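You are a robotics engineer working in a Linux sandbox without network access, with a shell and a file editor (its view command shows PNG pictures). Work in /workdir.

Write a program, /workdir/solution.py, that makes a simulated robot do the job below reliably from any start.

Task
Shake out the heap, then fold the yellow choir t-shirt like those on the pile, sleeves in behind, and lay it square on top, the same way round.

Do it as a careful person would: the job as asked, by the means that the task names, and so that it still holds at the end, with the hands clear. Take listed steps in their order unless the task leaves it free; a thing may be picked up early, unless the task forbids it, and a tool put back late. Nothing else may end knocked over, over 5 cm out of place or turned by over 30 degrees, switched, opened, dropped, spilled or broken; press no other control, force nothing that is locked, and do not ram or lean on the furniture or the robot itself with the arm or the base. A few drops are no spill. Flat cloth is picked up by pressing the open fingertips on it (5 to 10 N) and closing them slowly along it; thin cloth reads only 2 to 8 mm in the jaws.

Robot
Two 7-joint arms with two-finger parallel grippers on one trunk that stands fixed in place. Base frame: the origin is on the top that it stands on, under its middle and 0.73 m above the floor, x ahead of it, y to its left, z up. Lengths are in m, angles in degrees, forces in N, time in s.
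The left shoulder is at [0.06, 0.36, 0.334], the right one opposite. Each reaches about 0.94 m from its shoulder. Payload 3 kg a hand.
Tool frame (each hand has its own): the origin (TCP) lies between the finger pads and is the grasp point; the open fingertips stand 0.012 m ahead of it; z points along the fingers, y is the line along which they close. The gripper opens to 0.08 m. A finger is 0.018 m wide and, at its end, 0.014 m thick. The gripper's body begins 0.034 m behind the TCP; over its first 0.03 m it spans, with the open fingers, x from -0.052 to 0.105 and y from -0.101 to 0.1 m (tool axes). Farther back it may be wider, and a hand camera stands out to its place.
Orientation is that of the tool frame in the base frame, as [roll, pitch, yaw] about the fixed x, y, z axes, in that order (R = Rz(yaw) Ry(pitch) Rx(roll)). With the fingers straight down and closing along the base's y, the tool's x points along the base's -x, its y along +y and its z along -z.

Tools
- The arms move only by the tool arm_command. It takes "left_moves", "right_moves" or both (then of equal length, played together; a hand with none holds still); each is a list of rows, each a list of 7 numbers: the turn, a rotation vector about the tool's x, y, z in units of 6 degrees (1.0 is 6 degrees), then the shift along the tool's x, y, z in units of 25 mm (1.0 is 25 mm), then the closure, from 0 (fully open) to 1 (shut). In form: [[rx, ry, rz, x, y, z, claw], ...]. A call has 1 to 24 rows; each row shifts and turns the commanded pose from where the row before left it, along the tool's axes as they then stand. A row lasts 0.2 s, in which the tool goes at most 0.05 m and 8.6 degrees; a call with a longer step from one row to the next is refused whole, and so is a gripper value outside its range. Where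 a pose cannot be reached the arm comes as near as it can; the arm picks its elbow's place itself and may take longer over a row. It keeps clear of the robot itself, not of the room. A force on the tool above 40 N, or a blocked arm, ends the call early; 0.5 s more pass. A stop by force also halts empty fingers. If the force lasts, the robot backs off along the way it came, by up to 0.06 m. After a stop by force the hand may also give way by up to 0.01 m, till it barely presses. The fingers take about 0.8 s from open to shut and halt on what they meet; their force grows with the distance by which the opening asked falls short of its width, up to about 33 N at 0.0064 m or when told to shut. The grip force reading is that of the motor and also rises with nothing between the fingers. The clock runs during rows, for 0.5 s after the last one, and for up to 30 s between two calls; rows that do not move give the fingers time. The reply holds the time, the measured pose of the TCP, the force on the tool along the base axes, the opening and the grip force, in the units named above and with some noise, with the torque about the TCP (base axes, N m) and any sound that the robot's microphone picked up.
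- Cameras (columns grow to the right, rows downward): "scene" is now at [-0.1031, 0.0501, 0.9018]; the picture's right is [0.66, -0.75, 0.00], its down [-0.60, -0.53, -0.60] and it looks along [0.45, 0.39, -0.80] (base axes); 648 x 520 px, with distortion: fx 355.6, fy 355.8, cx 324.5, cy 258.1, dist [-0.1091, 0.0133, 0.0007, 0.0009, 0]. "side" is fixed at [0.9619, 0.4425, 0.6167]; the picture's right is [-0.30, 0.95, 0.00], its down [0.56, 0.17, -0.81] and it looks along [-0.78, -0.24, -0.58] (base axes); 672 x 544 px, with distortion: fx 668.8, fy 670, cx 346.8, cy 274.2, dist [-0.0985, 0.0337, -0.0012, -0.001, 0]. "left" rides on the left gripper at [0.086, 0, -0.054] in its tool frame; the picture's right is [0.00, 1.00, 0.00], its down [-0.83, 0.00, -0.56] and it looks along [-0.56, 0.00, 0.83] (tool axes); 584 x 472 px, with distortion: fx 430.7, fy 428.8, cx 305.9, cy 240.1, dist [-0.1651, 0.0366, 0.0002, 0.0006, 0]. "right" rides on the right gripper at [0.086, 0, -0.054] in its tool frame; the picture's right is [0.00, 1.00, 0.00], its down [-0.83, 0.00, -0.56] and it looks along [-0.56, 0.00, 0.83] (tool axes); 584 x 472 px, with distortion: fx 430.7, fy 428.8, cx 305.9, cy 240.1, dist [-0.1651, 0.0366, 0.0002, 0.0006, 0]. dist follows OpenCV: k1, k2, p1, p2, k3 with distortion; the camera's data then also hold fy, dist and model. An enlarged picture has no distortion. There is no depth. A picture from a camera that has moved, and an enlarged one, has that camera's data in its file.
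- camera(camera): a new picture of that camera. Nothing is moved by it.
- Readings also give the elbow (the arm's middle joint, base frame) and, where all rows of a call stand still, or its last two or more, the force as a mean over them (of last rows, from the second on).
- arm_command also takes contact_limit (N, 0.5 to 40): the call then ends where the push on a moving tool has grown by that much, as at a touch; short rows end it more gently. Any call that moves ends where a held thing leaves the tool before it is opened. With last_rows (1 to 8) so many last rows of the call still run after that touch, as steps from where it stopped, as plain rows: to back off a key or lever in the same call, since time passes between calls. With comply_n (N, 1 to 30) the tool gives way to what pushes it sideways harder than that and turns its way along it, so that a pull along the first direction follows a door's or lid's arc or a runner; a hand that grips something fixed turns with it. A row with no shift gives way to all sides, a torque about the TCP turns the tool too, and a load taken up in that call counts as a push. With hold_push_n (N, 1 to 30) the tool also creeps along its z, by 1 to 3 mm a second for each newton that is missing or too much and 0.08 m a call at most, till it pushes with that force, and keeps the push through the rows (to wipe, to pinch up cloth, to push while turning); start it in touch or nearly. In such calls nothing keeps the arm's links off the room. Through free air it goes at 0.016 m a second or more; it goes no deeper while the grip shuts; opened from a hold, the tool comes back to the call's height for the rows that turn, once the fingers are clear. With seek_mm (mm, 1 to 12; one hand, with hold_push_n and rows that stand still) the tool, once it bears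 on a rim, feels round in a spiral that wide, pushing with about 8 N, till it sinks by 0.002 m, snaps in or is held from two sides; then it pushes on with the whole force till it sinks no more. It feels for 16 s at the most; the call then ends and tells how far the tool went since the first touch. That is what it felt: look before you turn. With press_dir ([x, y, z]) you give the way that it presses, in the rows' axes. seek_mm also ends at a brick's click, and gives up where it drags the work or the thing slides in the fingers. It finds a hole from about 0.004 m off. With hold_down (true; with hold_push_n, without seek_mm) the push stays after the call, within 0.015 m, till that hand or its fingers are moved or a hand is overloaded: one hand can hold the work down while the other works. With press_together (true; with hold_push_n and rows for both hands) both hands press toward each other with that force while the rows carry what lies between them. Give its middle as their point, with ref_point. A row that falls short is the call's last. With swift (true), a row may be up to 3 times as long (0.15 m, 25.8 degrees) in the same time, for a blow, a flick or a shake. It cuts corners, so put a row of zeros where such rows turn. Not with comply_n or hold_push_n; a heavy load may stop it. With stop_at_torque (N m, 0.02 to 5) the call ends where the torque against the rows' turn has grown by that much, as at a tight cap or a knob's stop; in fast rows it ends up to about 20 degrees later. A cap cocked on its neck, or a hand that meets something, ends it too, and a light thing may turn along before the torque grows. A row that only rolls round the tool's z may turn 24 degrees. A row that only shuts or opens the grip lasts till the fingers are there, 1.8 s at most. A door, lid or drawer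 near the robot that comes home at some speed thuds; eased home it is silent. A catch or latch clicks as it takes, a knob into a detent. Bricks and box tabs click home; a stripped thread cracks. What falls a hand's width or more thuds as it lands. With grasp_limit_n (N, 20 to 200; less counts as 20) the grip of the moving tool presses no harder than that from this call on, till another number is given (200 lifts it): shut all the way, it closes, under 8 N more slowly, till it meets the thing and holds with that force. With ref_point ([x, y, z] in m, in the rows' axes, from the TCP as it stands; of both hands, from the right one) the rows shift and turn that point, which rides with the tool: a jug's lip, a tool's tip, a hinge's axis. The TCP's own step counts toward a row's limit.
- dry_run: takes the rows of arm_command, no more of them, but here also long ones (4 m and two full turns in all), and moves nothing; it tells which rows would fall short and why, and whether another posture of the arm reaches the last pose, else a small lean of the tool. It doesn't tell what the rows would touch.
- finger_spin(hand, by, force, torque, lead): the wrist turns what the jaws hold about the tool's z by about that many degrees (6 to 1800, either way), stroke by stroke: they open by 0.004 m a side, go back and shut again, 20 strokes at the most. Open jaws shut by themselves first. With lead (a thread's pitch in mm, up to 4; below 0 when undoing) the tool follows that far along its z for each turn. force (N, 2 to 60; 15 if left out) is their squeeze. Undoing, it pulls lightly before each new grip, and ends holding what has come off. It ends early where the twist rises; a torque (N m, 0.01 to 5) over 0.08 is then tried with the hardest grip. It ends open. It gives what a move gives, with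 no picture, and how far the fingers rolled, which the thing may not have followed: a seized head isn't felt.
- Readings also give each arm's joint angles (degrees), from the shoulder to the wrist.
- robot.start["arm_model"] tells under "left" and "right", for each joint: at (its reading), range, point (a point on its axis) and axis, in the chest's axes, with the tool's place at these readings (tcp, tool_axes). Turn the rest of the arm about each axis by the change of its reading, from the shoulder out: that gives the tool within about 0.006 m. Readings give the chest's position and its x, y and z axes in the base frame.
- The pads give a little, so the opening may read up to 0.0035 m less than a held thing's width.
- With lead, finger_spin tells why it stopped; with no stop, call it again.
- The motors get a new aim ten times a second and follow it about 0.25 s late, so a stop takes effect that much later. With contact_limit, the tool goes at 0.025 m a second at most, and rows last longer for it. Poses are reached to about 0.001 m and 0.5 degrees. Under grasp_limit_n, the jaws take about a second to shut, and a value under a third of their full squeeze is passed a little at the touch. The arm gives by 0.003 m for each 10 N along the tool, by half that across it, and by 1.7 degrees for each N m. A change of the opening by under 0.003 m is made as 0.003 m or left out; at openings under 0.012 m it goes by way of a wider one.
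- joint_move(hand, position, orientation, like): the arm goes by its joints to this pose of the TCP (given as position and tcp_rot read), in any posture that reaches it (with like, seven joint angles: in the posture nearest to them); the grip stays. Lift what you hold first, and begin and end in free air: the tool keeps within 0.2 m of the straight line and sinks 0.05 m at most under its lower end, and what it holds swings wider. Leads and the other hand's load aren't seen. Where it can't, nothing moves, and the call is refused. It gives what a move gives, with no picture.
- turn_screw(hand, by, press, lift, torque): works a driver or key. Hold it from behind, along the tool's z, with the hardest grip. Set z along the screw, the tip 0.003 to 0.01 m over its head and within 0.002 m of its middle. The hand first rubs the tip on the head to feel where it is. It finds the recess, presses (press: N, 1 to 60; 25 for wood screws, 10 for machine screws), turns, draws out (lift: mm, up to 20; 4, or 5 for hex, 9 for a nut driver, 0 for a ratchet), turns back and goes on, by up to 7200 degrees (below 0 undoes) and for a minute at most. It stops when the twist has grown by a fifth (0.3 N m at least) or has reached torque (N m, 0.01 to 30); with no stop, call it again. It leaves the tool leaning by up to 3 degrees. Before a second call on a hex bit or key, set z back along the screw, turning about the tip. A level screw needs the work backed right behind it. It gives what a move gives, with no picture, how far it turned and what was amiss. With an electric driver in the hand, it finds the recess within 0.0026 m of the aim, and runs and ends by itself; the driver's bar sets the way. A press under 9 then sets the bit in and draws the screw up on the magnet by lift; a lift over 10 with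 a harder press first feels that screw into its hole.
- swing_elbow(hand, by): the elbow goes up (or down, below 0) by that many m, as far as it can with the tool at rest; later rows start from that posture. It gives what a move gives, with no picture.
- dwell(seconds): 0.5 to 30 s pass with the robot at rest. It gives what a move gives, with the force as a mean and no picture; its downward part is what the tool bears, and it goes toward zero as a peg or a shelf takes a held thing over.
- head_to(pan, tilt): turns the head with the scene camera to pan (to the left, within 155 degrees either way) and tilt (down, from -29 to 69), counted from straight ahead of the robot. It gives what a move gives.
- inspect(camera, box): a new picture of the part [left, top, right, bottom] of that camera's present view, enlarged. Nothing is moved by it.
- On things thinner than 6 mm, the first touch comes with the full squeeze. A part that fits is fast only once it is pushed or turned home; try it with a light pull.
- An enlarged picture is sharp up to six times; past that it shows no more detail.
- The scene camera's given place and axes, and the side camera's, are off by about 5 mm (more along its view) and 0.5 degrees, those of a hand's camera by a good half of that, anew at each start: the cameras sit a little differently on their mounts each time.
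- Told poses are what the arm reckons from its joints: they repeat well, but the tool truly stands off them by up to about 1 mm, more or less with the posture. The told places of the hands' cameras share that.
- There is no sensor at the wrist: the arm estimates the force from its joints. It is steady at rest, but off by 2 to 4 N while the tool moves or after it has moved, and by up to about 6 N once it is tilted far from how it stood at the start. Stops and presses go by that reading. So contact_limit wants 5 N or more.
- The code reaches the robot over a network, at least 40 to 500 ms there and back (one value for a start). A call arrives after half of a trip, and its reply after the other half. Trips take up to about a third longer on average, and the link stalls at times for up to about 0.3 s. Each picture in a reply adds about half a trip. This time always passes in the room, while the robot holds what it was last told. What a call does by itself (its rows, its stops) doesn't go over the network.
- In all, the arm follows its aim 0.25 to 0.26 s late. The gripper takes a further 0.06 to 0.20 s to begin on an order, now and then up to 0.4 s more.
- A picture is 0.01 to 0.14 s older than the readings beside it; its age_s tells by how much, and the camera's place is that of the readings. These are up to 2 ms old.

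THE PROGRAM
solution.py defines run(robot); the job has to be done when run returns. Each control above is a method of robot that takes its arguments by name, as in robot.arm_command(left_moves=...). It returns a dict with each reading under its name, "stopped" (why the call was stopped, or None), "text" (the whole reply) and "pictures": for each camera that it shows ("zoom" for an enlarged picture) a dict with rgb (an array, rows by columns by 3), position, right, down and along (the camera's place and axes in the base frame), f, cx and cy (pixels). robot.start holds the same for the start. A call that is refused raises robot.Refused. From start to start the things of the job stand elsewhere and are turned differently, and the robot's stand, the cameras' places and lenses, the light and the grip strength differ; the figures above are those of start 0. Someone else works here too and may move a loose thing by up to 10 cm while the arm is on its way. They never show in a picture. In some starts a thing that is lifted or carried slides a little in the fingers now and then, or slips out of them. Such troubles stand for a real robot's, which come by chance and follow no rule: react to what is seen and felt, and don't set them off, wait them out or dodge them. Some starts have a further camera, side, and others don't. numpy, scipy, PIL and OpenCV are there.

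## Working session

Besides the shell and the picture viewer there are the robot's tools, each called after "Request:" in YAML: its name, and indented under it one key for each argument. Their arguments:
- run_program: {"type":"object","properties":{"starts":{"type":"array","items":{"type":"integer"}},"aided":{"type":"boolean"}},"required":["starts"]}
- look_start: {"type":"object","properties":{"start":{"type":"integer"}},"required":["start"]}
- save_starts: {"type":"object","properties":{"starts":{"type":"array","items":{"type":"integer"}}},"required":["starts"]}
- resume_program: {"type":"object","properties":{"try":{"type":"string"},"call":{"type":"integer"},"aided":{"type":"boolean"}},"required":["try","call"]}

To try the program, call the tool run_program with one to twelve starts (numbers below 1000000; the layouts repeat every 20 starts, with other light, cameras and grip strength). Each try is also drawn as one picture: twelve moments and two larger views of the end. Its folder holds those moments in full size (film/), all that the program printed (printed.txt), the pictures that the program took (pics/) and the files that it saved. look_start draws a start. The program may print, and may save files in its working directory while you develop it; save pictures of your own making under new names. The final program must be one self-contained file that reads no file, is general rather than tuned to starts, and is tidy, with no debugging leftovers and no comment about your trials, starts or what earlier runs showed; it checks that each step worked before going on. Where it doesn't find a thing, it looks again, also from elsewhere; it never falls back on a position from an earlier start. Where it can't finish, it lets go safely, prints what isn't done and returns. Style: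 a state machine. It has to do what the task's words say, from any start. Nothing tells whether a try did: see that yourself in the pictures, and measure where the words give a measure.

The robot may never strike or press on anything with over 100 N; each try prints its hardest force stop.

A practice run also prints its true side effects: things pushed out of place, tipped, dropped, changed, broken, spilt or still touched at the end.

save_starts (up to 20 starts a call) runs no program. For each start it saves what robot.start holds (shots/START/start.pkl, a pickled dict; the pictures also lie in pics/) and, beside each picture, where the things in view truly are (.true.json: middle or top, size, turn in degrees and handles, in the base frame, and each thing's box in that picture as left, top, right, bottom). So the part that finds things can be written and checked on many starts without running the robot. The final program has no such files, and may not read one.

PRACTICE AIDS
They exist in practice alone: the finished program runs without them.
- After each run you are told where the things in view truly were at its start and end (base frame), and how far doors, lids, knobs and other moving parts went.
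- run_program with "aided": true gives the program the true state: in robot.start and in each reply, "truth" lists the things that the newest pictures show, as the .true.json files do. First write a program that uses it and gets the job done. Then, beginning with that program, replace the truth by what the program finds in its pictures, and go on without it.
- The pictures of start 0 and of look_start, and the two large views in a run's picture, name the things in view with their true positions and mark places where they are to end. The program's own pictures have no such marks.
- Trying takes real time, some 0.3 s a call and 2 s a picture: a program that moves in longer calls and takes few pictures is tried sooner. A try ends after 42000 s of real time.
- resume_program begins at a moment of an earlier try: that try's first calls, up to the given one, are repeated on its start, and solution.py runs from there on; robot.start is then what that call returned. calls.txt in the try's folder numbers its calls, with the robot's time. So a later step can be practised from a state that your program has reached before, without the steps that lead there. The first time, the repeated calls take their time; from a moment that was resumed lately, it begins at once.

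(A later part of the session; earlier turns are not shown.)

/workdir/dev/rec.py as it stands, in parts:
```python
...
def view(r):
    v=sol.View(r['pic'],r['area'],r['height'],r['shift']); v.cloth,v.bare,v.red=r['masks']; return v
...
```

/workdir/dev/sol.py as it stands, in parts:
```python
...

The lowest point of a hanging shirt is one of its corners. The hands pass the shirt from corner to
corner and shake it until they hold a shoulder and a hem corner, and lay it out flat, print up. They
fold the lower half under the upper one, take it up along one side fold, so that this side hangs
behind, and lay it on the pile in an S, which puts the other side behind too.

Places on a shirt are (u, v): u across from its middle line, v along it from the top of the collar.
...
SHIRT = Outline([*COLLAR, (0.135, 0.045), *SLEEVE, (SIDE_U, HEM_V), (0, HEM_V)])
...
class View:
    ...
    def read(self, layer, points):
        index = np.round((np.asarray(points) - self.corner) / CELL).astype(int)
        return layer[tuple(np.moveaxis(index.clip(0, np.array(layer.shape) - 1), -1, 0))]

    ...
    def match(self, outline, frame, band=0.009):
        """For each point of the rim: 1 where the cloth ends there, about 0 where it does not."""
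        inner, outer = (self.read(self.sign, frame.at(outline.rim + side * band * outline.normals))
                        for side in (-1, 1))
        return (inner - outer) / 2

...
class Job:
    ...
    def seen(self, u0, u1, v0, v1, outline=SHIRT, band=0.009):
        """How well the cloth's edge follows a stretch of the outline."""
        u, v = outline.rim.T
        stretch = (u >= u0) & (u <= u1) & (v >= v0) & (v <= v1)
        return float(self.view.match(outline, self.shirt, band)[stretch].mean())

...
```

```bash
cd /workdir/dev; sed -n 420,820p sol.py
```

```text
            self.reading = self.robot.arm_command(**moves, **options)
            stopped = self.reading["stopped"]
            for hand, path in part.items():
                self.spot[hand] = self.measured(hand, path[-1].gap)
            lost = {hand for hand in self.holding if self.gap(hand) < 0.4 * LAYER}
            self.holding -= lost
            if lost:
                raise Trouble("the shirt slipped out of the fingers")
            if stopped and "contact_limit" not in options:
                raise Overload(stopped)
            if not stopped and any(norm(self.point(hand) - path[-1].point) > 0.02
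                                   for hand, path in part.items()):
                raise Trouble("an arm fell short")

    def move(self, pace=STEADY, left=(), right=(), **options):
        """Leads the hands through their waypoints, which they reach in step."""
        ways = {hand: list(way) for hand, way in zip(HANDS, (left, right)) if way}
        paths = {hand: [self.spot[hand]] for hand in ways}
        for k in range(max(map(len, ways.values()))):
            goals = {hand: paths[hand][-1]._replace(**(way[k] if k < len(way) else {}))
                     for hand, way in ways.items()}
            count = 1
            while True:
                legs = {hand: between(paths[hand][-1], goals[hand], count) for hand in ways}
                rows = np.vstack([rows_through(hand, leg) for hand, leg in legs.items()])
                excess = max(norm(rows[:, :3]).max() * 6 / pace.turn,
                             norm(rows[:, 3:6]).max() * 0.025 / pace.step)
                if excess <= 1:
                    break
                count = max(count + 1, int(count * excess))
            for hand, leg in legs.items():
                paths[hand] += leg[1:]
        if pace.step > STEADY.step:
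            options["swift"] = True
        self.play({hand: path[1:] for hand, path in paths.items()}, **options)

    def jiggle(self, gaps, **options):
        """Sets each hand's gaps row by row; a slight rocking keeps the rows at their pace."""
        paths = {}
        for hand, steps in gaps.items():
            spot = self.spot[hand]
            rock = np.r_[Frame((0, 0), spot.yaw).along, 0] * 0.0012
            paths[hand] = [spot._replace(point=spot.point + rock * ((k + 1) % 2), gap=gap)
                           for k, gap in enumerate(steps)]
        self.play(paths, **options)

    def shake(self, times):
        dips = [0.09, 0.09, 0, 0] * times
        self.play({hand: [self.spot[hand]._replace(point=self.point(hand) - [0, 0, dip])
                          for dip in dips] for hand in self.holding}, swift=True)

    def let_go(self, hands, gap=0.035):
        self.holding -= set(hands)
        self.jiggle({hand: [max(gap, self.spot[hand].gap)] * 2 for hand in hands})

    def transfer(self, hand, changes, twist=0.0):
        """Takes an empty hand somewhere by its joints, which keeps its elbow off the furniture."""
        goal = self.spot[hand]._replace(**changes)
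        try:
            self.reading = self.robot.joint_move(
                hand=hand, position=goal.point.tolist(), like=posture(hand, goal, twist),
                orientation=rotations(hand, [goal])[0].as_euler("xyz", degrees=True).tolist())
            self.spot[hand] = self.measured(hand, goal.gap)
        except self.robot.Refused:
            pass
        if norm(self.point(hand) - goal.point) > 0.01:
            self.move(**{hand: [changes]})

    def untwist(self, hand, twist):
        if abs(self.reading[f"{hand}_joint angles"][2] - twist) > 22:
            self.transfer(hand, {}, twist)

    def park(self, hands=HANDS):
        """Takes empty hands up and out of the way."""
        rest = {LEFT: to((0.44, 0.27), 0.28, yaw=-90, lean=(0, 0)),
                RIGHT: to((0.42, -0.55), 0.25, yaw=90, lean=(0, 0))}
        hands = [hand for hand in hands if norm(self.point(hand) - rest[hand]["point"]) > 0.02]
        low = {hand: [to(self.point(hand), 0.17)] for hand in hands if self.point(hand)[2] < 0.145}
        if low:
            self.move(BRISK, **low)
        for hand in hands:
            self.transfer(hand, rest[hand], REST_TWIST[hand])


# ---------------------------------------------------------------- the job


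class Pinch(NamedTuple):
    """Where and how to pinch; `inward` is the way to move on after a miss."""
    place: np.ndarray
    yaw: float
    inward: np.ndarray
    gap: float = 0.034
    layers: int = 1
    lean: tuple = (0.0, 0.0)
    twist: float = 0.0
    corner: bool = False


def closing_along(direction, near):
    return wrapped(heading(direction) - 90, near, 180)


def corner_pinch(hand, tip, inward):
    """Near the shoulder the wrist has to lean outward, so the fingers close across that way."""
    out = tip - SHOULDER_OF[hand]
    twist = min(0.55 * heading(out), 28) if hand == RIGHT else 0.0
    if norm(out) < 0.29:
        return Pinch(tip + 0.013 * inward, heading(out), inward, twist=twist, corner=True)
    return Pinch(tip + 0.009 * inward, closing_along(inward, 0.75 * YAW_MIDDLE[hand]), inward,
                 twist=twist, corner=True)


def parting(line):
    """How far the wrists lean apart when the right hand sees the left one under that heading."""
    return float(np.interp(line, [-15, 20, 120, 160], [15, 0, 0, 15]))


class Job:
    """The state machine: each state is a method that returns the next one, or None at the end."""

    def __init__(self, robot):
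        self.robot = robot
        self.arms = Arms(robot)
        self.head = None
        self.errors = []  # of the scene camera on the table, as the hands' cameras saw them
        self.shift = np.zeros(2)
        self.view = None
        self.pile = None
        self.table_edge = None
        self.shirt = None
        self.holds = {}  # (u, v) of each hand's hold
        self.print_up = False
        self.lays = 0  # since the shirt last hung from one hand
        self.hem_shaken = False  # likewise
        self.done = False

    @property
    def time_left(self):
        return self.robot.start["time_s"] + TIME_LIMIT - self.arms.reading["time_s"]

    def run(self):
        state, troubles = self.survey, 0
        while state and self.time_left > 0 and troubles < 25:
            try:
                state = self.step(state)
            except (Trouble, self.robot.Refused) as trouble:
                print(f"{state.__name__}: {trouble}")
                state, troubles = self.recover, troubles + 1
        if not self.done:
            self.give_up()

    def step(self, state):
        return state()

    # ---- looking

    def picture(self, camera):
        return self.robot.camera(camera=camera)["pictures"][camera]

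    def turn_head(self, pan, tilt):
        if self.head != (pan, tilt):
            self.robot.head_to(pan=pan, tilt=tilt)
            self.head = (pan, tilt)

    def look(self, height=0.003):
        """Views the work area; tells whether the shirt is in it."""
        self.turn_head(*WORK_HEAD)
        picture = self.robot.inspect(camera="scene", box=WORK_BOX)["pictures"]["zoom"]
        self.view = View(picture, WORK_AREA, height, self.shift)
        columns = self.view.bare.any(0)
        ends = self.view.points[-1 - self.view.bare[::-1].argmax(0), 0, 0][columns]
        if len(ends) > 100:
            self.table_edge = float(np.percentile(ends, 80))
        self.view.bare |= (self.view.points[..., 0] > self.table_edge - 0.006) & ~self.view.cloth
        self.view.leave_out(self.pile, (0.018, 0.04))
        return self.view.keep_largest()

    def search_views(self):
        """Pictures of the whole table from ever other places."""
        for pan, place in ((40, (0.42, 0.62)), (40, (0.52, 0.0)), (0, (0.44, 0.3)), (-40, None)):
            if place:
                self.arms.transfer(LEFT, to(place, 0.33, yaw=-45, lean=(0, 0)))
            self.turn_head(pan, 54)
            yield self.picture("scene")

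    def close_up(self, hand, place, half, height=0.003):
        return View(self.picture(hand), (place - half, place + half), height)

    def look_at_pile(self, height):
        """Views the pile from above with the left hand's camera."""
        over = self.pile.origin + (0.04, -0.05)
        self.arms.transfer(LEFT, to(over, 0.30, yaw=-90, lean=(0, -28)))
        return self.close_up(LEFT, self.pile.origin, 0.26, height)

    def flat_frame(self, slanted=False):
        """Where the shirt is laid out; slanted, it leaves both arms room to take it by its middle."""
        top = self.pile.at(PILE_HALF * [(-1, -1), (-1, 1)])[:, 1].min() - 0.045
        if slanted:
            return Frame((self.table_edge - 0.245, min(top - 0.01, 0.03)), -68)
        return Frame((self.table_edge - 0.212 - 0.17 * min(top, 0.03), min(top, 0.03)), -80)

    def on_table(self, place, inward):
        """The place, moved inward until it is clear of the table's edge."""
        over = place[0] - (self.table_edge - 0.018)
        return place + inward * max(over, 0) / max(-inward[0], 0.5)

    def off_pile(self, place, gap):
        """The place, moved away from the pile until the open fingers are clear of it."""
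        local = self.pile.local(place)
        away = local - np.clip(local, -PILE_HALF, PILE_HALF)
        return place + unit(away) @ self.pile.axes * max(gap / 2 + 0.038 - norm(away), 0)

    # ---- pinching

    def pinch(self, **pinches):
        """Takes up flat cloth with one hand or both; a hand that misses tries again wider."""
        arms = self.arms
        arms.move(SWIFT, **{hand: [to(p.place, max(arms.point(hand)[2], HOVER_Z) * 0.3 + 0.7 * HOVER_Z,
                                      yaw=p.yaw, lean=p.lean, gap=p.gap), to(p.place, HOVER_Z)]
                            for hand, p in pinches.items()})
        for hand, p in pinches.items():
            arms.untwist(hand, p.twist)
        pinches = self.aimed(pinches)
        for _ in range(3):
            with suppress(Overload):
                self.press_and_close({hand: p._replace(place=self.off_pile(p.place, p.gap))
                                      for hand, p in pinches.items()})
                arms.holding |= {hand for hand, p in pinches.items()
                                 if arms.gap(hand) > (p.layers - 0.6) * LAYER}
            pinches = {hand: p._replace(place=p.place + 0.006 * p.inward,
                                        gap=min(p.gap + 0.014, 0.07))
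                       for hand, p in pinches.items() if hand not in arms.holding}
            if not pinches:
                return
            arms.move(**{hand: [to(arms.point(hand), 0.03),
                                to(self.off_pile(p.place, p.gap), 0.04, gap=p.gap)]
                         for hand, p in pinches.items()})
        raise Trouble("the fingers found no hold")

    def aimed(self, pinches):
        """The pinches, checked by what the hands' cameras see; those at a corner are corrected."""
        aimed = {}
        for hand, p in pinches.items():
            close_up = self.close_up(hand, p.place, 0.064, self.view.height)
            close_up.forget(close_up.points[..., 0] > self.table_edge - 0.008)
            free = p.corner and p.place[0] < self.table_edge - 0.03
            shift, agreement = self.view.offset_to(close_up, 0.034 if free else 0.004)
            if agreement < 0.75:
                raise Trouble("the shirt is no longer where it was seen")
            if free:
                self.errors.append(self.view.shift + shift)
                self.shift = np.median(self.errors, 0)
            aimed[hand] = p._replace(place=p.place + shift * free)
        return aimed

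    def press_and_close(self, pinches):
        ways = {}
        for hand, p in pinches.items():
            lean = levelled(hand, p.place, p.yaw, p.lean)
            tilt = norm(lean + bow(hand, np.r_[p.place, 0]))
            z = TOUCH_Z + 0.007 * np.sin(np.radians(tilt)) + 0.001 * (p.layers - 1)
            ways[hand] = [to(p.place, 0.036, gap=p.gap, lean=lean), to(p.place, z + 0.004),
                          to(p.place, z)]
        self.arms.move(**ways)
        rows = int(np.ceil(max(p.gap for p in pinches.values()) / 0.009))
        shares = np.r_[1, 1, np.linspace(1, 0, rows + 1), 0, 0]
        self.arms.jiggle({hand: p.gap * shares for hand, p in pinches.items()}, hold_push_n=7)

    # ---- states

    def survey(self):
        """Finds the pile and which way round it lies."""
        for picture in self.first_views():
            view = View(picture, WHOLE_TABLE, PILE_TOP - 0.006)
            fits = [find_pile(view, view.points[piece].mean(0), 0, 180, 0.06)
                    for piece in pieces(view.cloth, 0.015)[:2]]
            pile, seen = max(fits, key=lambda fit: fit[1], default=(None, 0))
            notes = print_place(view, pile, PILE_HALF) if seen > 0.55 else None
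            if notes is not None:
                self.pile = pile if notes[1] > 0 else Frame(pile.origin, pile.angle + 180)
                self.view = View(picture, WHOLE_TABLE, 0.03)
                self.view.leave_out(self.pile, (0.025, 0.025))
                return self.take_heap if self.view.keep_largest(HEAP_AREA) else self.search
        print("Not done: no pile of folded shirts was found.")
        return None

    def first_views(self):
        if "scene" in self.robot.start["pictures"]:
            yield self.robot.start["pictures"]["scene"]
        self.arms.park([RIGHT, LEFT])
        yield from self.search_views()

    def search(self):
        """Looks all over the table for the shirt; where there is none, it lies on the pile."""
        self.arms.park()
        for picture in self.search_views():
            self.view = View(picture, WHOLE_TABLE, 0.03)
            self.view.leave_out(self.pile, (0.04, 0.04))
            if self.view.keep_largest(HEAP_AREA):
                return self.take_heap
        return self.check

    def take_heap(self):
        """The left hand takes the heap by its top, or a flat heap by what it feels."""
        arms = self.arms
        place = self.view.points[self.view.cloth].mean(0)
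        arms.park([RIGHT])
        self.turn_head(*WORK_HEAD)
        for _ in range(3):
            yaw = wrapped(heading(place - SHOULDER_OF[LEFT]) - 60)
            arms.move(SWIFT, left=[to(place, 0.21, yaw=yaw, gap=0.056,
                                      lean=25 * Frame((0, 0), yaw).along)])
            view = self.close_up(LEFT, place, 0.24, 0.03)
            view.leave_out(self.pile, (0.025, 0.025))
            if not view.keep_largest():
                return self.search
            depth = cv2.distanceTransform(view.cloth.astype(np.uint8), cv2.DIST_L2, 3)
            place, earlier = view.points[np.unravel_index(depth.argmax(), depth.shape)], place
            if norm(place - earlier) < 0.06:
                break
        place = self.off_pile(place, 0.07)
        arms.move(BRISK, left=[to(place, 0.12, lean=levelled(LEFT, place, yaw))])
        for z in (0.056, TOUCH_Z - 0.005) if view.area < 0.04 else (TOUCH_Z - 0.005,):
            if self.grab(place, 0.056, z):
                arms.move(BRISK, left=[to(place, 0.36)])
                return self.hang
        raise Trouble("the heap was missed")

    def grab(self, place, free_z, z):
        """Sinks the open left hand, from a free height on by feel, and shuts it."""
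        arms = self.arms
        arms.move(left=[to(place, free_z, gap=0.056)])
        if z < free_z:
            arms.move(left=[to(place, z)], contact_limit=8)
        arms.jiggle({LEFT: np.r_[np.linspace(0.045, 0, 5), 0]})
        arms.move(left=[to(place, arms.point(LEFT)[2] + 0.04)])
        if arms.gap(LEFT) > 0.4 * LAYER:
            arms.holding.add(LEFT)
        return LEFT in arms.holding

    def hang(self):
        """Shakes the shirt from one hand and draws it onto the table, its lowest corner trailing."""
        arms = self.arms
        hand, = arms.holding
        self.lays, self.hem_shaken = 0, False
        self.turn_head(*WORK_HEAD)
        top = np.array([0.41, -0.05, 0.60])
        arms.move(BRISK, **{hand: [to(top, top[2], yaw=YAW_MIDDLE[hand], lean=(0, 0))]})
        arms.shake(2)
        length = self.hanging_length(top)
        if hand == RIGHT and length > 0.38:
            arms.move(right=[to(top, length + 0.02), to((top[0], -0.09 - length), 0.12)])
            return self.take_second_corner
        run = min(0.27, length - 0.04)
        end = top[:2] - (0, run + 0.02)
        arms.move(**{hand: [to(top, length + 0.02), to(end, length - run), to(end, 0.07)]})
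        arms.let_go([hand])
        arms.park([hand])
        if not self.look():
            return self.search
        self.pinch(right=corner_pinch(RIGHT, *self.view.tip(np.array([0, 1.0]))))
        return self.hang

    def hanging_length(self, top):
        drops, sides = np.meshgrid(np.arange(0, 0.54, CELL), np.arange(-0.16, 0.12, CELL),
                                   indexing="ij")
        cloth, _, _ = classify(self.picture("scene"), top + np.dstack([0 * drops, sides, -drops]))
        found = pieces(morph(cloth, cv2.MORPH_CLOSE, 9), 0.003)
        return float(np.clip(drops[found[0]].max(), 0.2, 0.5)) if found else 0.35

    def take_second_corner(self):
        if not self.look():
            raise Trouble("the trailing shirt is not to be seen")
        self.pinch(left=corner_pinch(LEFT, *self.view.tip(np.array([0, 1.0]))))
        return self.spread

    def spread(self):
        """Shakes the shirt between two opposite corners and draws it in over the table's edge."""
        arms = self.arms
        half = min(norm(arms.point(LEFT) - arms.point(RIGHT)) + 0.015, 0.47) / 2
        edge, middle = self.table_edge, -0.18

        def both(*way):
            return {hand: [to((x, middle + side * width), z, yaw=YAW_MIDDLE[hand], lean=(0, 0))
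                           for x, z, width in way] for hand, side in zip(HANDS, (1, -1))}

        arms.move(BRISK, **both((0.5, 0.42, half - 0.02), (edge + 0.055, 0.42, half)))
        arms.shake(1)
        way = both((edge + 0.075, 0.13, half), (edge - 0.095, 0.09, half))
        arms.move(left=way[LEFT] + [to((0.22, middle + half - 0.07), 0.06)],
                  right=way[RIGHT] + [to((0.36, middle - half - 0.04), 0.07)])
        arms.let_go([LEFT])
        arms.park([LEFT])
        return self.choose_holds

    def choose_holds(self):
        """Adds a shoulder or the other hem corner to the right hand's hold, where that serves."""
        arms = self.arms
        if not self.look():
            raise Trouble("the spread shirt is not to be seen")
```

```bash
cd /workdir/dev; sed -n 820,1200p sol.py; cat wrap.py; cat build.sh
```

```text
            raise Trouble("the spread shirt is not to be seen")
        shoulders_show = self.fit_shirt() > 0.8
        if not shoulders_show and not self.hem_shaken and (pinch := self.other_hem_corner()):
            self.pinch(left=pinch)
            return self.lay_by_hem
        if (shoulders_show and self.within_reach(self.face)
                or norm(self.shirt.local(arms.point(RIGHT)) - HEM_HOLD) > 0.11
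                or self.seen(0.04, 0.18, -0.01, 0.08, band=0.014) < 0.6):
            arms.let_go([RIGHT])
            return self.assess
        pinch = self.shoulder_pinch()
        span = norm(np.r_[pinch.place, TOUCH_Z] - arms.point(RIGHT))
        self.holds = {LEFT: SHOULDER_HOLD,
                      RIGHT: np.array([HEM_HOLD[0], SHOULDER_HOLD[1] + min(span, 0.38)])}
        self.pinch(left=pinch)
        return self.lay_by_side

    @property
    def face(self):
        """The side of the shirt, as the sign of u, that the left hand needs to lay it print up."""
        return 1 if self.print_up else -1

    def within_reach(self, side):
        """Whether the left hand can take that shoulder and the right hand the other one."""
        return abs(wrapped(heading(side * self.shirt.across) - 84)) < 100

    def fit_shirt(self):
        """Finds how the shirt lies; tells how well its collar and shoulders are seen."""
        view = self.view
        middle = view.points[view.cloth].mean(0)
        whole = view.fit(SHIRT, middle, 0, 180, 0.12)
        yokes = [view.fit(YOKE, whole.at(YOKE.middle), whole.angle, 10, 0.03),
                 view.fit(YOKE, middle, 0, 180, 0.22)]
        seen = [view.match(YOKE, yoke).mean() for yoke in yokes]
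        best = int(seen[1] > seen[0] + 0.2)
        self.shirt = yokes[best] if seen[best] > 0.75 else whole
        chest = Frame(self.shirt.at((0, 0.14)), self.shirt.angle)
        self.print_up = print_place(view, chest, (0.08, 0.06)) is not None
        return seen[best]

    def seen(self, u0, u1, v0, v1, outline=SHIRT, band=0.009):
        """How well the cloth's edge follows a stretch of the outline."""
        u, v = outline.rim.T
        stretch = (u >= u0) & (u <= u1) & (v >= v0) & (v <= v1)
        return float(self.view.match(outline, self.shirt, band)[stretch].mean())

    def shoulder_pinch(self):
        shirt = self.shirt
        outward = unit(np.array([0.47, -0.88]) @ shirt.axes)
        place = self.view.edge(shirt.at(SHOULDER_HOLD), outward) - 0.01 * outward
        return Pinch(self.on_table(place, -shirt.across), closing_along(shirt.across, -90), -outward)

    def other_hem_corner(self):
        """The pinch at a corner that stands out a hem's width from the right hand, or None."""
        held = self.arms.point(RIGHT)
        tip, inward = self.view.tip(np.array([0.95, 0.31]))
        if not 0.25 < norm(np.r_[tip, TOUCH_Z] - held) < 0.335:
            return None
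        return Pinch(self.on_table(tip + 0.013 * inward, inward), heading(tip - held[:2]) - 180,
                     inward, corner=True)

    def take_hem(self):
        """The right hand takes what is most like a hem corner."""
        view, shirt = self.view, self.shirt
        cloth = view.points[view.cloth]
        options = []
        for side in (-1, 1):
            corner = shirt.at((side * SIDE_U, HEM_V))
            outward = unit(np.array([side, 1]) @ shirt.axes)
            nearest = cloth[np.argmin(norm(cloth - corner))]
            tip, inward = view.tip(outward, nearest)
            if norm(tip - SHOULDER_OF[RIGHT]) > 0.25 and norm(tip - self.arms.point(RIGHT)[:2]) > 0.1:
                options.append((norm(tip - corner), tip, inward))
        miss, tip, inward = min(options, key=lambda option: option[0], default=(1, None, None))
        if miss > 0.08:
            tip, inward = view.tip(unit(cloth.mean(0) - self.arms.point(RIGHT)[:2]))
        self.arms.move(right=[to(self.arms.point(RIGHT), max(self.arms.point(RIGHT)[2], 0.15))])
        self.pinch(right=corner_pinch(RIGHT, self.on_table(tip, inward), inward))
        return self.hang

    def lay_by_side(self):
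        """Shakes the shirt by one side and lays it print up: outward, or inward, which turns it."""
        arms, flat = self.arms, self.flat_frame(slanted=self.print_up and self.lays > 0)

        def both(*way):
            return {hand: [to(flat.at((u + (u_hold - SHOULDER_HOLD[0]) * self.face, v_hold)),
                              z + (u_hold - SHOULDER_HOLD[0]) * (z > 0.1),
                              yaw=flat.angle + 90 + YAW_MIDDLE[hand], lean=(0, 0)) for u, z in way]
                    for hand, (u_hold, v_hold) in self.holds.items()}

        arms.move(BRISK, **both((0.06, 0.44)))
        if not self.lays:
            self.holds[RIGHT] = HEM_HOLD
            arms.move(right=both((0.06, 0.44))[RIGHT], contact_limit=6)
            self.holds[RIGHT] = np.array([HEM_HOLD[0], flat.local(arms.point(RIGHT))[1] - 0.002])
        arms.shake(1)
        if self.print_up:
            end = SHOULDER_HOLD[0] if self.lays else 0.1
            arms.move(**both((-0.205, 0.40), (-0.19, 0.30), (end - 0.148, 0.17), (end, 0.028)))
        else:
            arms.move(**both((0.25, 0.42), (0.27, 0.14), (0.14, 0.08), (-0.112, 0.04)))
        arms.let_go(HANDS)
        return self.assess

    def take_shoulders(self):
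        """Takes the shirt by both shoulders, unless the arms would be in each other's way there."""
        shirt = self.shirt
        left = self.face if self.within_reach(self.face) else -self.face
        line, neck = wrapped(heading(left * shirt.across), 90), shirt.at((0, 0.05))
        if (norm(neck - SHOULDER_OF[RIGHT]) < 0.34
                or neck[1] < np.interp(line, [-20, 70, 160, 184], [-0.1, -0.35, -0.35, -0.2])):
            return self.take_hem
        near = RIGHT if line < 90 else LEFT
        pinches = {}
        for hand, side, yaw in ((LEFT, left, line - 180), (RIGHT, -left, line)):
            outward = side * shirt.across
            rim = self.view.edge(shirt.at((side * 0.124, 0.049)), -shirt.along, 0.035)
            twist = 0.3 * abs(line - 90) if hand == near else REST_TWIST[hand]
            pinches[hand] = Pinch(self.on_table(rim + 0.012 * shirt.along, -outward), yaw,
                                  shirt.along, lean=parting(line) * outward, twist=twist)
        first = pinches[near]
        self.arms.transfer(near, to(first.place, HOVER_Z, yaw=first.yaw, lean=first.lean), first.twist)
        self.pinch(**pinches)
        return self.lay_by_shoulders

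    def carry(self, pace, way):
        """Moves both holds as one: each step gives their middle, height, line and wrists' leans."""
        half = norm((self.arms.point(LEFT) - self.arms.point(RIGHT))) / 2 + 0.001
        ways = {LEFT: [], RIGHT: []}
        for middle, z, line, *leans in way:
            hands = Frame(middle, line)
            for hand, side, lean in zip(HANDS, (1, -1), leans or (parting(line), -parting(line))):
                ways[hand].append(to(hands.at((0, side * half)), z, yaw=line - 90 - 90 * side,
                                     lean=lean * hands.along))
        self.arms.move(pace, **ways)

    def shake_out(self, line):
        """Lifts the shirt with both hands, turns it to that line and shakes it."""
        left, right = (self.arms.point(hand)[:2] for hand in HANDS)
        start, taken, high = (left + right) / 2, wrapped(heading(left - right), 90), (0.45, -0.15)
        self.carry(BRISK, [(start + (high - start) * k, min(0.1 + 0.9 * k, 0.55),
                            taken + (line - taken) * k) for k in np.linspace(0, 1, 6)])
        self.arms.shake(2)

    def lay_by_hem(self):
        """Shakes the shirt by its hem and lays it down collar first, which frees its shoulders."""
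        collar = np.array([self.table_edge - 0.135, self.flat_frame().origin[1] - 0.1])
        end = np.array([0.315, -0.325])
        self.shake_out(100)
        self.carry(STEADY, [(collar + (0.01, 0.01), 0.51, 135), (collar, 0.465, 145)]
                   + [(collar + (end - collar) * k, z, line) for k, z, line in (
                       (0.1, 0.405, 145), (0.5, 0.3, 138), (0.95, 0.17, 120), (1, 0.07, 118))])
        self.arms.let_go([LEFT])
        self.arms.park([LEFT])
        self.hem_shaken = True
        return self.choose_holds

    def lay_by_shoulders(self):
        """Shakes the shirt by its shoulders and lays it out, hem first."""
        flat = self.flat_frame()
        self.shake_out(70)
        self.carry(STEADY, [(flat.at((0.03, 0.36)), 0.45, 45, 0, 12),
                            (flat.at((0, 0.465)), 0.425, 26, 0, 17),
                            (flat.at((0, 0.44)), 0.365, 26, 3, 14),
                            (flat.at((0.015, 0.33)), 0.27, 28, 18, 5),
                            (flat.at((0.012, 0.16)), 0.13, 24, 20, 3),
                            (flat.at((0, 0.05)), 0.028, 13, 14, 0)])
        self.arms.let_go(HANDS)
        return self.assess

    def assess(self):
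        """Looks at the shirt on the table and chooses how to go on."""
        self.arms.park()
        if not self.look():
            return self.search
        view = self.view
        self.lays += 1
        if view.area < 0.04:
            return self.take_heap
        yoke = self.fit_shirt()
        if yoke < (0.55 if view.area > 0.105 else 0.75) or self.lays > 6:
            return self.take_hem if view.area > 0.055 else self.take_heap
        shirt, flat = self.shirt, self.flat_frame()
        if (yoke < 0.75 or abs(wrapped(shirt.angle - flat.angle)) > 25
                or norm(shirt.at(SHIRT.middle) - flat.at(SHIRT.middle)) > 0.12
                or self.seen(-0.11, 0.07, 0.4, 0.5, band=0.035) < 0.75):
            return self.take_shoulders
        if self.print_up and view.seam(shirt, 1) > SEAM:
            return self.take_hem
        if self.print_up and view.seam(shirt, -1) < SEAM and self.lies_flat() and self.has_room():
            return self.halve
        return self.take_side

    def lies_flat(self):
        body = SHIRT.inside[(np.abs(SHIRT.inside[:, 0]) < 0.11) & (SHIRT.depth(SHIRT.inside) > 0.025)]
        body = self.shirt.at(body)
        return (self.view.read(self.view.bare, body[body[:, 0] < self.table_edge - 0.01]).sum() <= 2
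                and self.seen(-0.2, 0.2, 0.225, 0.25, band=0.033) > 0.85
                and self.seen(-0.1, 0.07, 0.4, 0.5, band=0.024) > 0.8)

    def has_room(self):
        """Whether the arms can take the middle of the shirt's sides without crowding each other."""
        near, far = self.shirt.at([(-SIDE_U, FOLD_V), (SIDE_U, FOLD_V)])
        return (self.shirt.angle > -81 and norm(near - SHOULDER_OF[RIGHT]) > 0.17
                and near[0] > 0.195 and far[0] < self.table_edge + 0.015)

    def take_side(self):
        """Takes the flat shirt again by its far shoulder and hem corner."""
        shirt = self.shirt
        outward = unit(shirt.across + shirt.along)
        tip, _ = self.view.tip(outward, shirt.at(HEM_HOLD), 0.08)
        hem = Pinch(self.on_table(tip - 0.014 * outward, -shirt.across),
                    closing_along(shirt.across, 90), -outward)
        shoulder = self.shoulder_pinch()
        self.holds = {LEFT: shirt.local(shoulder.place), RIGHT: shirt.local(hem.place)}
        self.arms.transfer(RIGHT, to(hem.place, HOVER_Z, yaw=hem.yaw))
        self.pinch(left=shoulder, right=hem)
        return self.lay_by_side

    def halve(self):
        """Lifts the shirt by the middle of its sides and lays it down with its lower half behind."""
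        arms, view, shirt = self.arms, self.view, self.shirt
        hem = np.mean([shirt.local(view.edge(shirt.at((u, HEM_V)), shirt.along))[1]
                       for u in (-0.1, -0.05, 0.0)])
        fold = 0.512 * hem
        pinches = {}
        for hand, side, yaw, slant in ((LEFT, 1, -180, 18), (RIGHT, -1, 0, 0)):
            outward = side * shirt.across
            place = view.edge(shirt.at((side * SIDE_U, fold)), outward) - 0.011 * outward
            pinches[hand] = Pinch(self.on_table(place, -outward), closing_along(shirt.along, yaw),
                                  -outward, lean=slant * shirt.across)
        self.pinch(**pinches)
        start = {hand: arms.point(hand)[:2] for hand in HANDS}
        half, middle = norm(start[LEFT] - start[RIGHT]) / 2, (start[LEFT] + start[RIGHT]) / 2
        end = np.array([self.table_edge - 0.05, min(-0.095, self.flat_frame().origin[1] - 0.135)])

        def both(*way):
            return {hand: [to(Frame(centre, angle).at((side * half, 0)), z, yaw=angle - side * 90,
                              lean=pinches[hand].lean * angle / shirt.angle)
                           for centre, angle, z in way] for hand, side in zip(HANDS, (1, -1))}

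        back = end - (0.22, 0)
        turn = [(middle + (back - middle) * k ** 2, shirt.angle * (1 - k), min(0.1 + k, 0.25))
                for k in (0, 0.15, 0.35, 0.55, 0.78, 1)]
        arms.move(**both(*turn, (end - (0.21, 0), 0, 0.215), (end - (0.12, 0), 0, 0.15),
                         (end, 0, 0.028)))
        arms.let_go(HANDS)
        self.shirt = Frame(end - (fold, 0), 0)
        return self.take_fold

    def take_fold(self):
        """Measures the pile, and pinches all layers at both ends of the side fold."""
        arms = self.arms
        arms.park()
        pile, seen = find_pile(self.look_at_pile(PILE_TOP - 0.008), self.pile.origin,
                               self.pile.angle, 45, 0.12)
        if seen < 0.6:
            return self.survey
        self.pile = pile
        if not self.look(0.007):
            return self.search
        length = self.fit_halved()
        view, shirt = self.view, self.shirt
        if abs(length - FOLD_V) > 0.023 or max(view.seam(shirt, side) for side in (-1, 1)) > SEAM:
            return self.take_heap
        shoulder = shirt.local(view.edge(shirt.at((-0.1, 0.025)), -shirt.along))[1]
        self.holds = {LEFT: np.array([-FOLD_U, length - 0.013]),
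                      RIGHT: np.array([-FOLD_U, np.clip(shoulder + 0.02, 0.036, 0.06)])}
        self.pinch(left=Pinch(shirt.at(self.holds[LEFT]), shirt.angle - 180, np.zeros(2), 0.056, 2,
                              24 * shirt.along),
                   right=Pinch(shirt.at(self.holds[RIGHT]), shirt.angle + 180, shirt.along, 0.05, 4))
        self.holds = {hand: hold - (0, length / 2 + 0.003) for hand, hold in self.holds.items()}
        return self.stack

    def fit_halved(self):
        """Finds the halved shirt by its print and its fold; tells how long it is."""
        view = self.view
        notes = print_place(view, self.shirt, (0.2, 0.35))
        if notes is None:
            raise Trouble("the print does not show")
        chest, across = Frame(self.shirt.at(notes), 0), np.linspace(-0.1, 0.06, 9)
        rim = [chest.local(view.edge(chest.at((u, 0.08)), chest.along, 0.04))[1] for u in across]
        slope, fold = np.polyfit(across, rim, 1)
        chest = Frame(chest.origin, -np.degrees(np.arctan(slope)))
        cloth = chest.local(view.points[view.cloth])
        collar = cloth[np.abs(cloth[:, 0]) < FOLD_U, 1].min()
        self.shirt = Frame(chest.at((0, collar)), chest.angle)
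        return fold - collar

    def stack(self):
        """Lays the hanging shirt on the pile in an S, which folds both its sides behind."""
        arms, pile = self.arms, self.pile

        def both(*way):
            ways = {LEFT: [], RIGHT: []}
            for u, z in way:
                share = np.interp(u, [-0.074, 0.087], [0, 1])
                leans = {LEFT: (26 + 3 * share, 10 * share),
                         RIGHT: (-14 + 10 * share, -8 - 18 * share)}
                for hand, side in zip(HANDS, (-1, 1)):
                    ways[hand].append(to(pile.at((u, self.holds[hand][1])), PILE_TOP + z,
                                         yaw=pile.angle + side * 180, lean=leans[hand]))
            return ways

        arms.move(**{hand: [to(arms.point(hand), 0.38)] for hand in HANDS})
        arms.move(**both((-0.138, 0.33)))
        arms.move(SLOW, **both((-0.083, 0.23), (-0.018, 0.14), (0.032, 0.15), (0.09, 0.2)))
        arms.move(SLOW, **both((0.057, 0.135), (-0.003, 0.088), (-0.074, 0.028)))
        arms.let_go(HANDS)
        arms.move(**both((-0.088, 0.1)))
        return self.pat

    def pat(self):
        """Presses down the corner at which the two folds cross."""
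        arms, corner = self.arms, self.pile.at((0.062, 0.088))
        arms.park()
        arms.move(BRISK, left=[to(corner, PILE_TOP + 0.07, yaw=-90, lean=(0, 0), gap=0.014)])
        arms.move(left=[to(corner, PILE_TOP + 0.012)], contact_limit=8)
        arms.move(left=[to(corner, PILE_TOP + 0.1, gap=0.035)])
        return self.check

    def check(self):
        """Sees whether the shirt lies square on the pile, print up; else takes it off again."""
        view = self.look_at_pile(PILE_TOP + 0.005)
        view.keep_largest()
        over = np.abs(self.pile.local(view.points[view.cloth])) - PILE_HALF
        out = (over.max(1) > 0.018).sum() * CELL ** 2
        notes = print_place(view, self.pile, PILE_HALF)
        if out < 0.0001 and notes is not None and norm(notes - (0, 0.042)) < 0.025:
            self.arms.park([LEFT])
            self.done = True
            print("Done: the shirt lies folded on the pile.")
            return None
        return self.take_off if self.time_left > 250 else None

    def take_off(self):
        """Lifts a badly laid shirt off the pile."""
        place = self.pile.at((0, 0.04))
        self.arms.move(BRISK, left=[to(place, 0.17, yaw=-90, lean=levelled(LEFT, place, -90))])
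        if not self.grab(place, PILE_TOP + 0.06, PILE_TOP + 0.012):
            raise Trouble("the badly laid shirt was missed")
        self.arms.move(left=[to(place, 0.45, lean=(0, 0))])
        return self.hang

    def recover(self):
        """Goes on with the one hand that still carries the shirt, or puts it down and looks anew."""
        arms = self.arms
        if self.pile is None:
            return self.survey
        high = [hand for hand in HANDS if hand in arms.holding and arms.point(hand)[2] > 0.1]
        free = [hand for hand in HANDS if hand not in high[-1:]]
        arms.let_go(free)
        if not high:
            return self.assess
        arms.park(free)
        return self.hang

    def give_up(self):
        print("Not done: the shirt does not lie folded on the pile.")
        try:
            self.arms.let_go([hand for hand in HANDS if hand not in sorted(self.arms.holding)[:1]])
            for hand in list(self.arms.holding):
                self.arms.park([other for other in HANDS if other != hand])
                self.arms.move(**{hand: [to((0.38, -0.15), 0.5, lean=(0, 0)), to((0.38, -0.15), 0.08)]})
                self.arms.let_go([hand])
            self.arms.park()
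        except (Trouble, self.robot.Refused) as trouble:
            print(f"The hands could not be cleared: {trouble}")


def run(robot):
    Job(robot).run()


# ================================================================ development wrapper
import time as _time, pickle as _pickle
_Q, _LOG, _VIEWS, _T0 = [], [], [], _time.time()
def _fmt(v):
    if isinstance(v, (np.ndarray, np.floating, float)): return str(np.round(v, 3).tolist())
    return str(v)
def log(*a):
    _LOG.append(" ".join(map(_fmt, a))); open("log.txt", "w").write("\n".join(_LOG) + "\n")
class Proxy:
    def __init__(s, r): s.r, s.start, s.Refused, s.n, s.t, s.truth = r, r.start, r.Refused, 0, r.start["time_s"], None
    def __getattr__(s, name):
        def call(**k):
            rep = getattr(s.r, name)(**k); s.n += 1; s.t = rep.get("time_s", s.t)
            T = rep.get("truth") or []; T = T if isinstance(T, list) else T["things"]
            T = [t for t in T if t["name"].startswith("yellow")]
            if name in ("camera", "inspect"): s.truth = T[0] if T else None
            _Q.append((s.n, name, k, {a: b for a, b in rep.items() if a not in ("pictures", "truth")})); _pickle.dump(_Q, open("calls.pkl", "wb"))
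            if name in ("arm_command", "joint_move", "swing_elbow"):
                hs = [h for h in HANDS if h + "_moves" in k or k.get("hand") == h]
                odd = [l[:170] for l in rep["text"].split("\n") if any(w in l for w in ("reach", "stopped", "leant", "thud", "touch", "slid"))]
                log(f"  #{s.n} t={s.t:.1f} r={_time.time()-_T0:.0f}", name[0], *[f"| {h[0]}{len(k.get(h+'_moves',''))} {np.round(rep[h+'_position'],3).tolist()} F{rep[h+'_contact_force']} g{rep[h+'_finger_gap']*1000:.1f} e{rep[h+'_elbow'][0]:.2f},{rep[h+'_elbow'][1]:.2f} q3={rep[h+'_joint angles'][2]:.0f}" for h in hs], *odd)
            return rep
        return call
_init, _fit, _off = View.__init__, View.fit, View.offset_to
def _vinit(self, picture, area, height=0.003, shift=(0.0, 0.0)):
    _init(self, picture, area, height, shift)
    self.rec = dict(pic=picture, area=area, height=height, shift=np.array(shift), frames=[], marks=[], label=f"#{_P.n} {_P.t:.0f}s {_P.state}", truth=_P.truth, view=self)
    _VIEWS.append(self.rec)
def _vfit(self, outline, *a):
    f = _fit(self, outline, *a); self.rec["frames"].append(f.at(outline.ring)); outline in (YOKE, SHIRT) or log("    fit", f.origin, f.angle, "match", float(self.match(outline, f).mean())); return f
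def _voff(self, close, *k):
    r = _off(self, close, *k); log("    offset", r[0], "agree", r[1]); close.rec["marks"].append(close.points.mean((0, 1)) + r[0]); return r
View.__init__, View.fit, View.offset_to = _vinit, _vfit, _voff
_count = [0]
def _dump():
    while _VIEWS:
        r = _VIEWS.pop(0); v = r.pop("view"); r["masks"] = (v.cloth, v.bare, v.red); r["pic"] = dict(r["pic"]); r["pic"]["rgb"] = cv2.imencode(".jpg", r["pic"]["rgb"], [1, 96])[1]
        _pickle.dump(r, open(f"v{_count[0]:03d}.pkl", "wb")); _count[0] += 1
class DevJob(Job):
    def step(self, state):
        _P.state = state.__name__; log(f"== {state.__name__} after #{_P.n} t={_P.t:.1f} holding={sorted(self.arms.holding)}")
        if state.__name__ in ("pat", "check"): snap()
        if state.__name__ in STOP_AT: self.done = True; return None
        try: return state()
        except Exception as e:
            log("   TROUBLE", repr(e)); raise
        finally: _dump()
    def look(self, *a):
        r = super().look(*a); t = _P.truth
        log("    look", r, "area", float(self.view.area), "edge", self.table_edge, "shift", self.shift, *(("truth", t["own_corners"], "neck", t["neck"], "open", t["lies_open"]) if t else ())); return r
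    def pinch(self, **p):
        for h, q in p.items(): log("    pinch", h, q.place, "yaw", float(q.yaw)); self.view.rec["marks"].append(q.place)
        return super().pinch(**p)
    def hanging_length(self, top):
        r = super().hanging_length(top); t = _P.truth; log("    length", r, *((t["own_corners"],) if t else ())); return r
    def seen(self, *a, **k):
        r = super().seen(*a, **k); log("    seen", a[:4], r); return r
    def fit_shirt(self):
        r = super().fit_shirt(); self.view.rec["frames"] = [self.shirt.at(SHIRT.ring)]; log("    yoke", float(r), self.shirt.origin, self.shirt.angle, "print_up", self.print_up, "red", int(self.view.red.sum()), "seams", self.view.seam(self.shirt, -1), self.view.seam(self.shirt, 1), "right at", self.shirt.local(self.arms.point(RIGHT))); return r
SNAP_IN, SNAP_ROWS, SNAP_CAMS, _snaps = (), 24, ("side",), [0]
_play = Arms.play
def snap(cams=None):
    for c in cams or SNAP_CAMS:
        try: rgb = _P.camera(camera=c)["pictures"][c]["rgb"]
        except (_P.Refused, KeyError): continue
        cv2.imwrite(f"s{_snaps[0]:03d}_{_P.n}_{_P.state}_{c}.jpg", rgb[..., ::-1]); _snaps[0] += 1
        if _P.truth: log("    truth", _P.truth["own_corners"], _P.truth["neck"], "centre", _P.truth["centre"], "top", _P.truth.get("top_z"), "corners", _P.truth.get("corners"))
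def _splay(self, paths, **o):
    if _P.state not in SNAP_IN or not self.holding: return _play(self, paths, **o)
    n = len(next(iter(paths.values()))); k = int(np.ceil(n / np.ceil(n / SNAP_ROWS)))
    for i in range(0, n, k):
        _play(self, {h: p[i:i + k] for h, p in paths.items()}, **o); snap()
Arms.play = _splay
_shake = Arms.shake
def _sshake(self, n):
    _shake(self, n)
    if _P.state == "lay_by_shoulders": snap(("side",) if "side" in _P.start["pictures"] else ("scene",))
Arms.shake = _sshake
STOP_AT = ()
TIME_LIMIT = 450.0
def run(robot):
    global _P
    _P = Proxy(robot); _P.state = "start"
    job = DevJob(_P); job.run(); log("END done", job.done, "t", _P.t, "real", _time.time() - _T0)
    return job
#!/bin/sh
cd /workdir; cat dev/sol.py dev/wrap.py "$@" > solution.py; python3 -c "import ast;ast.parse(open('/workdir/solution.py').read())"
```

```bash
cd /workdir/dev; cp sol.py sol_020pre.py; python3 - <<'E'
s=open('sol.py').read()
s=s.replace('''    def seen(self, u0, u1, v0, v1, outline=SHIRT, band=0.009):
        """How well the cloth's edge follows a stretch of the outline."""
        u, v = outline.rim.T
        stretch = (u >= u0) & (u <= u1) & (v >= v0) & (v <= v1)
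        return float(self.view.match(outline, self.shirt, band)[stretch].mean())
''','''    def seen(self, u0, u1, v0, v1, band):
        """How well the cloth's edge follows a stretch of the shirt's outline."""
        u, v = SHIRT.rim.T
        stretch = (u >= u0) & (u <= u1) & (v >= v0) & (v <= v1)
        return float(self.view.match(SHIRT, self.shirt, band)[stretch].mean())
''')
s=s.replace('''The lowest point of a hanging shirt is one of its corners. The hands pass the shirt from corner to
corner and shake it until they hold a shoulder and a hem corner, and lay it out flat, print up. They
fold the lower half under the upper one, take it up along one side fold, so that this side hangs
behind, and lay it on the pile in an S, which puts the other side behind too.
''','''The lowest point of a hanging shirt is one of its corners. The hands pass the shirt from corner to
corner and shake it until its shoulders show, then shake it by the shoulders or by one side and lay
it out flat, print up. They fold the lower half under the upper one, take it up along one side fold,
so that this side hangs behind, and lay it on the pile in an S, which puts the other side behind too.
''')
open('sol.py','w').write(s)
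E
grep -n "self.seen(" sol.py; cat keval.py; cat st.py; cat kbot.py | head -120
```

```text
827:                or self.seen(0.04, 0.18, -0.01, 0.08, band=0.014) < 0.6):
1005:                or self.seen(-0.11, 0.07, 0.4, 0.5, band=0.035) < 0.75):
1017:                and self.seen(-0.2, 0.2, 0.225, 0.25, band=0.033) > 0.85
1018:                and self.seen(-0.1, 0.07, 0.4, 0.5, band=0.024) > 0.8)
from kbot import *
from multiprocessing import Pool
class FakeView:
    height=0.003; area=0.1; points=np.zeros((1,2)); cloth=np.array([True])
    def edge(self,p,o,span=0): return p
def one(n):
    sol=loadsol(); b=KBot(n); job=sol.Job(b); arms=job.arms; job.pile=sol.Frame(*pile_of(n)); job.table_edge=0.545; job.view=FakeView(); R={}
    arms.shake=lambda n:None; job.aimed=lambda p:p; job.close_up=lambda *a:None; job.look=lambda *a:True; job.seen=lambda *a:1; job.fit_halved=lambda:0.232; sol.find_pile=lambda *a:(job.pile,1)
    def step(name,f):
        if PICK and not any(name.startswith(k) for k in PICK): return
        f(); R[name]=b.report()
    arms.park(); b.report(); flat=job.flat_frame(); job.view.tip=lambda o,near,r=0:(near+0.013*o,0)
    for name,o,ang,up in (('A',(0.41,-0.03),-120,False),('A2',(0.36,-0.02),-100,False),('Aup',(0.37,-0.02),-111,True),('Aflat',flat.origin,-80,True),('Aflip',flat.origin,-74,False),('AC',(0.52,-0.28),164,True),('Afar',(0.46,-0.05),-132,False),('Anear',(0.28,-0.03),-64,True),('Adiag',(0.2,-0.08),-24,True)):
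        job.shirt=sol.Frame(o,ang); job.print_up=up; step(name+'t',job.take_shoulders); step(name+'l',job.lay_by_shoulders); step(name+'p',arms.park)
    job.holds={'left':sol.SHOULDER_HOLD,'right':sol.HEM_HOLD}; job.print_up=False
    step('Sinward',job.lay_by_side); step('Spark1',arms.park); job.print_up=True; step('Sfirst',job.lay_by_side); step('Spark1b',arms.park); job.lays=1; job.shirt=sol.Frame(flat.at((-0.045,0)),-80); step('Ssideb',job.take_side); step('Soutb',job.lay_by_side); step('Spark1c',arms.park); job.shirt=sol.Frame(flat.at((0.028,0)),flat.angle)
    step('Sside',job.take_side); step('Soutward',job.lay_by_side); step('Spark2',arms.park)
    for name,d,a in (('Hin',(-0.03,0),0),('Hlow',(0,0.035),0),('Hturn',(0.02,0),-8),('Hturn2',(-0.04,0),10)):
        job.shirt=sol.Frame(flat.at(d),flat.angle+a); step(name,job.halve); step(name+'p',arms.park)
    job.shirt=flat
    step('Fhalve',job.halve); step('Ffold',job.take_fold); step('Fstack',job.stack); step('Fpat',job.pat); step('Fpark3',lambda:(job.look_at_pile(0),arms.park()))
    return n,R
PICK=sys.argv[2].split(',') if len(sys.argv)>2 else None
if __name__=='__main__':
    N=eval(sys.argv[1]) if len(sys.argv)>1 else range(20)
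    with Pool(2) as p: R=p.map(one,N)
    table(R)
import pickle,re,sys,glob
for d in [x for a in sys.argv[1:] for x in sorted(glob.glob(f'/workdir/runs/{a}_start*' if '_' not in a else f'/workdir/runs/{a}'))]:
    C=pickle.load(open(d+'/calls.pkl','rb')); out=[]
    for l in open(d+'/log.txt'):
        m=re.match(r'== (\w+) after #(\d+) t=([\d.]+) holding=(.*)',l)
        if m:
            n=int(m[2]); c=[c for c in C if c[0]<=n and 'right_finger_gap' in c[3]]; g=''
            if c and m[1] in('lay_by_side','lay_by_shoulders','stack'):
                r=c[-1][3]; g='('+' '.join(f"{h[0]}{r[h+'_finger_gap']*1000:.1f}" for h in ('left','right') if h in m[4])+')'
            if m[1] not in('survey','take_second_corner','spread'): out.append(f"{m[1].replace('take_','')}#{n}{g}")
        if 'TROUBLE' in l: out.append('!!'+l.split('(',1)[1][:50].strip())
        if l.startswith('END'): out.append(l.strip())
    print('---',d.split('/')[-1]); print(' '.join(out))
import sys,os; os.environ['OPENBLAS_NUM_THREADS']='1'; sys.path.insert(0,'/workdir/dev')
from kin import *
import collide, json, importlib.util
class Refused(Exception): pass
class KBot:
    Refused=Refused
    def __init__(s,n=0):
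        S=pickle.load(open(f'/workdir/shots/{n}/start.pkl','rb')); s.S=S
        s.arm={h:Arm(h,S) for h in ('left','right')}; s.cmd={h:list(a.fk(a.q)[:2]) for h,a in s.arm.items()}; s.t=0; s.reset(); s.start=s.rep(); s.start['arm_model']=S['arm_model']
    def reset(s): s.m=dict(meet=9,own=9,wall=9,shelf=9,err=0,rate=0,l3=0,r3=0,jm=0,q6=99); s.why={}
    def rep(s):
        r={'stopped':None,'time_s':s.t,'text':''}
        for h,a in s.arm.items():
            p,M=s.cmd[h]; r.update({h+'_position':p.tolist(),h+'_tcp_rot':Rot.from_matrix(M).as_euler('xyz',degrees=True).tolist(),h+'_finger_gap':0.018,h+'_contact_force':[0,0,0],h+'_joint angles':np.degrees(a.q).tolist(),h+'_elbow':a.fk(a.q)[2][3].tolist()})
        return r
    def arm_command(s,left_moves=None,right_moves=None,**k):
        M={h:r for h,r in (('left',left_moves),('right',right_moves)) if r}; m=s.m
        for j in range(len(next(iter(M.values())))):
            s.t+=0.2
            for h,rows in M.items():
                r=np.array(rows[j]); p,R=s.cmd[h]; s.cmd[h]=[p+R@r[3:6]*0.025,R@Rot.from_rotvec(np.radians(r[:3]*6)).as_matrix()]
                a=s.arm[h]; q0=a.q; a.q,e,er,P=a.ik(*s.cmd[h]); m['err']=max(m['err'],e+er*0.002); m['rate']=max(m['rate'],np.degrees(abs(a.q-q0)).max())
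                m['q6']=min(m['q6'],np.degrees(a.q[5])); w,sh=collide.room(a); m['wall']=min(m['wall'],w); m['shelf']=min(m['shelf'],sh); m['own']=min(m['own'],collide.own(a)[0]); m[h[0]+'3']=max(m[h[0]+'3'],np.degrees(a.q[2]),key=abs)
            d,w=collide.clearance(s.arm['left'],s.arm['right'])
            if d<m['meet']: m['meet']=d; s.why=w
        s.t+=0.7; return s.rep()
    def joint_move(s,hand,like,position,orientation):
        s.cmd[hand]=[np.array(position),Rot.from_euler('xyz',orientation,degrees=True).as_matrix()]; m=s.m
        a=s.arm[hand]; q0=a.q; q1=a.ik(*s.cmd[hand],q=np.radians(like),it=80)[0]; s.m['jm']+=1; s.t+=2.5
        for u in np.linspace(0,1,12):
            a.q=q0+(q1-q0)*u; w,sh=collide.room(a); m['wall']=min(m['wall'],w); m['shelf']=min(m['shelf'],sh); m['own']=min(m['own'],collide.own(a)[0]); d,w=collide.clearance(s.arm['left'],s.arm['right'])
            if d<m['meet']: m['meet']=d; s.why=w
        if os.environ.get('V'): print(hand,np.round(like),np.degrees(q1).round())
        return s.rep()
    def head_to(s,**k): return s.rep()
    def report(s):
        r=dict(s.m,why=s.why); s.reset(); return r
def loadsol(path='/workdir/dev/sol.py'):
    sp=importlib.util.spec_from_file_location('sol',path); sol=importlib.util.module_from_spec(sp); sp.loader.exec_module(sol); return sol
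def pile_of(n):
    p=[t for t in json.load(open(f'/workdir/shots/{n}/pics/000_scene.true.json'))['things'] if t['name'].startswith('folded')][0]; return p['centre'][:2],p['yaw']-90
def table(R):
    for name in R[0][1]:
        row=f'{name:9s}'
        for k,f in (('meet',min),('own',min),('wall',min),('shelf',min),('err',max),('rate',max),('l3',max),('r3',max)):
            v,n,w=f(((r[name][k],n,r[name]['why']) for n,r in R),key=lambda e:abs(e[0]) if k[1]=='3' else e[0]); row+=f" {k} {v*(1000 if k[1]!='3' and k!='rate' else 1):4.0f}@{n:<2d}"+(str(w).replace(' ','') if k=='meet' else '')
        print(row,'jm',sum(r[name]['jm'] for n,r in R))
```

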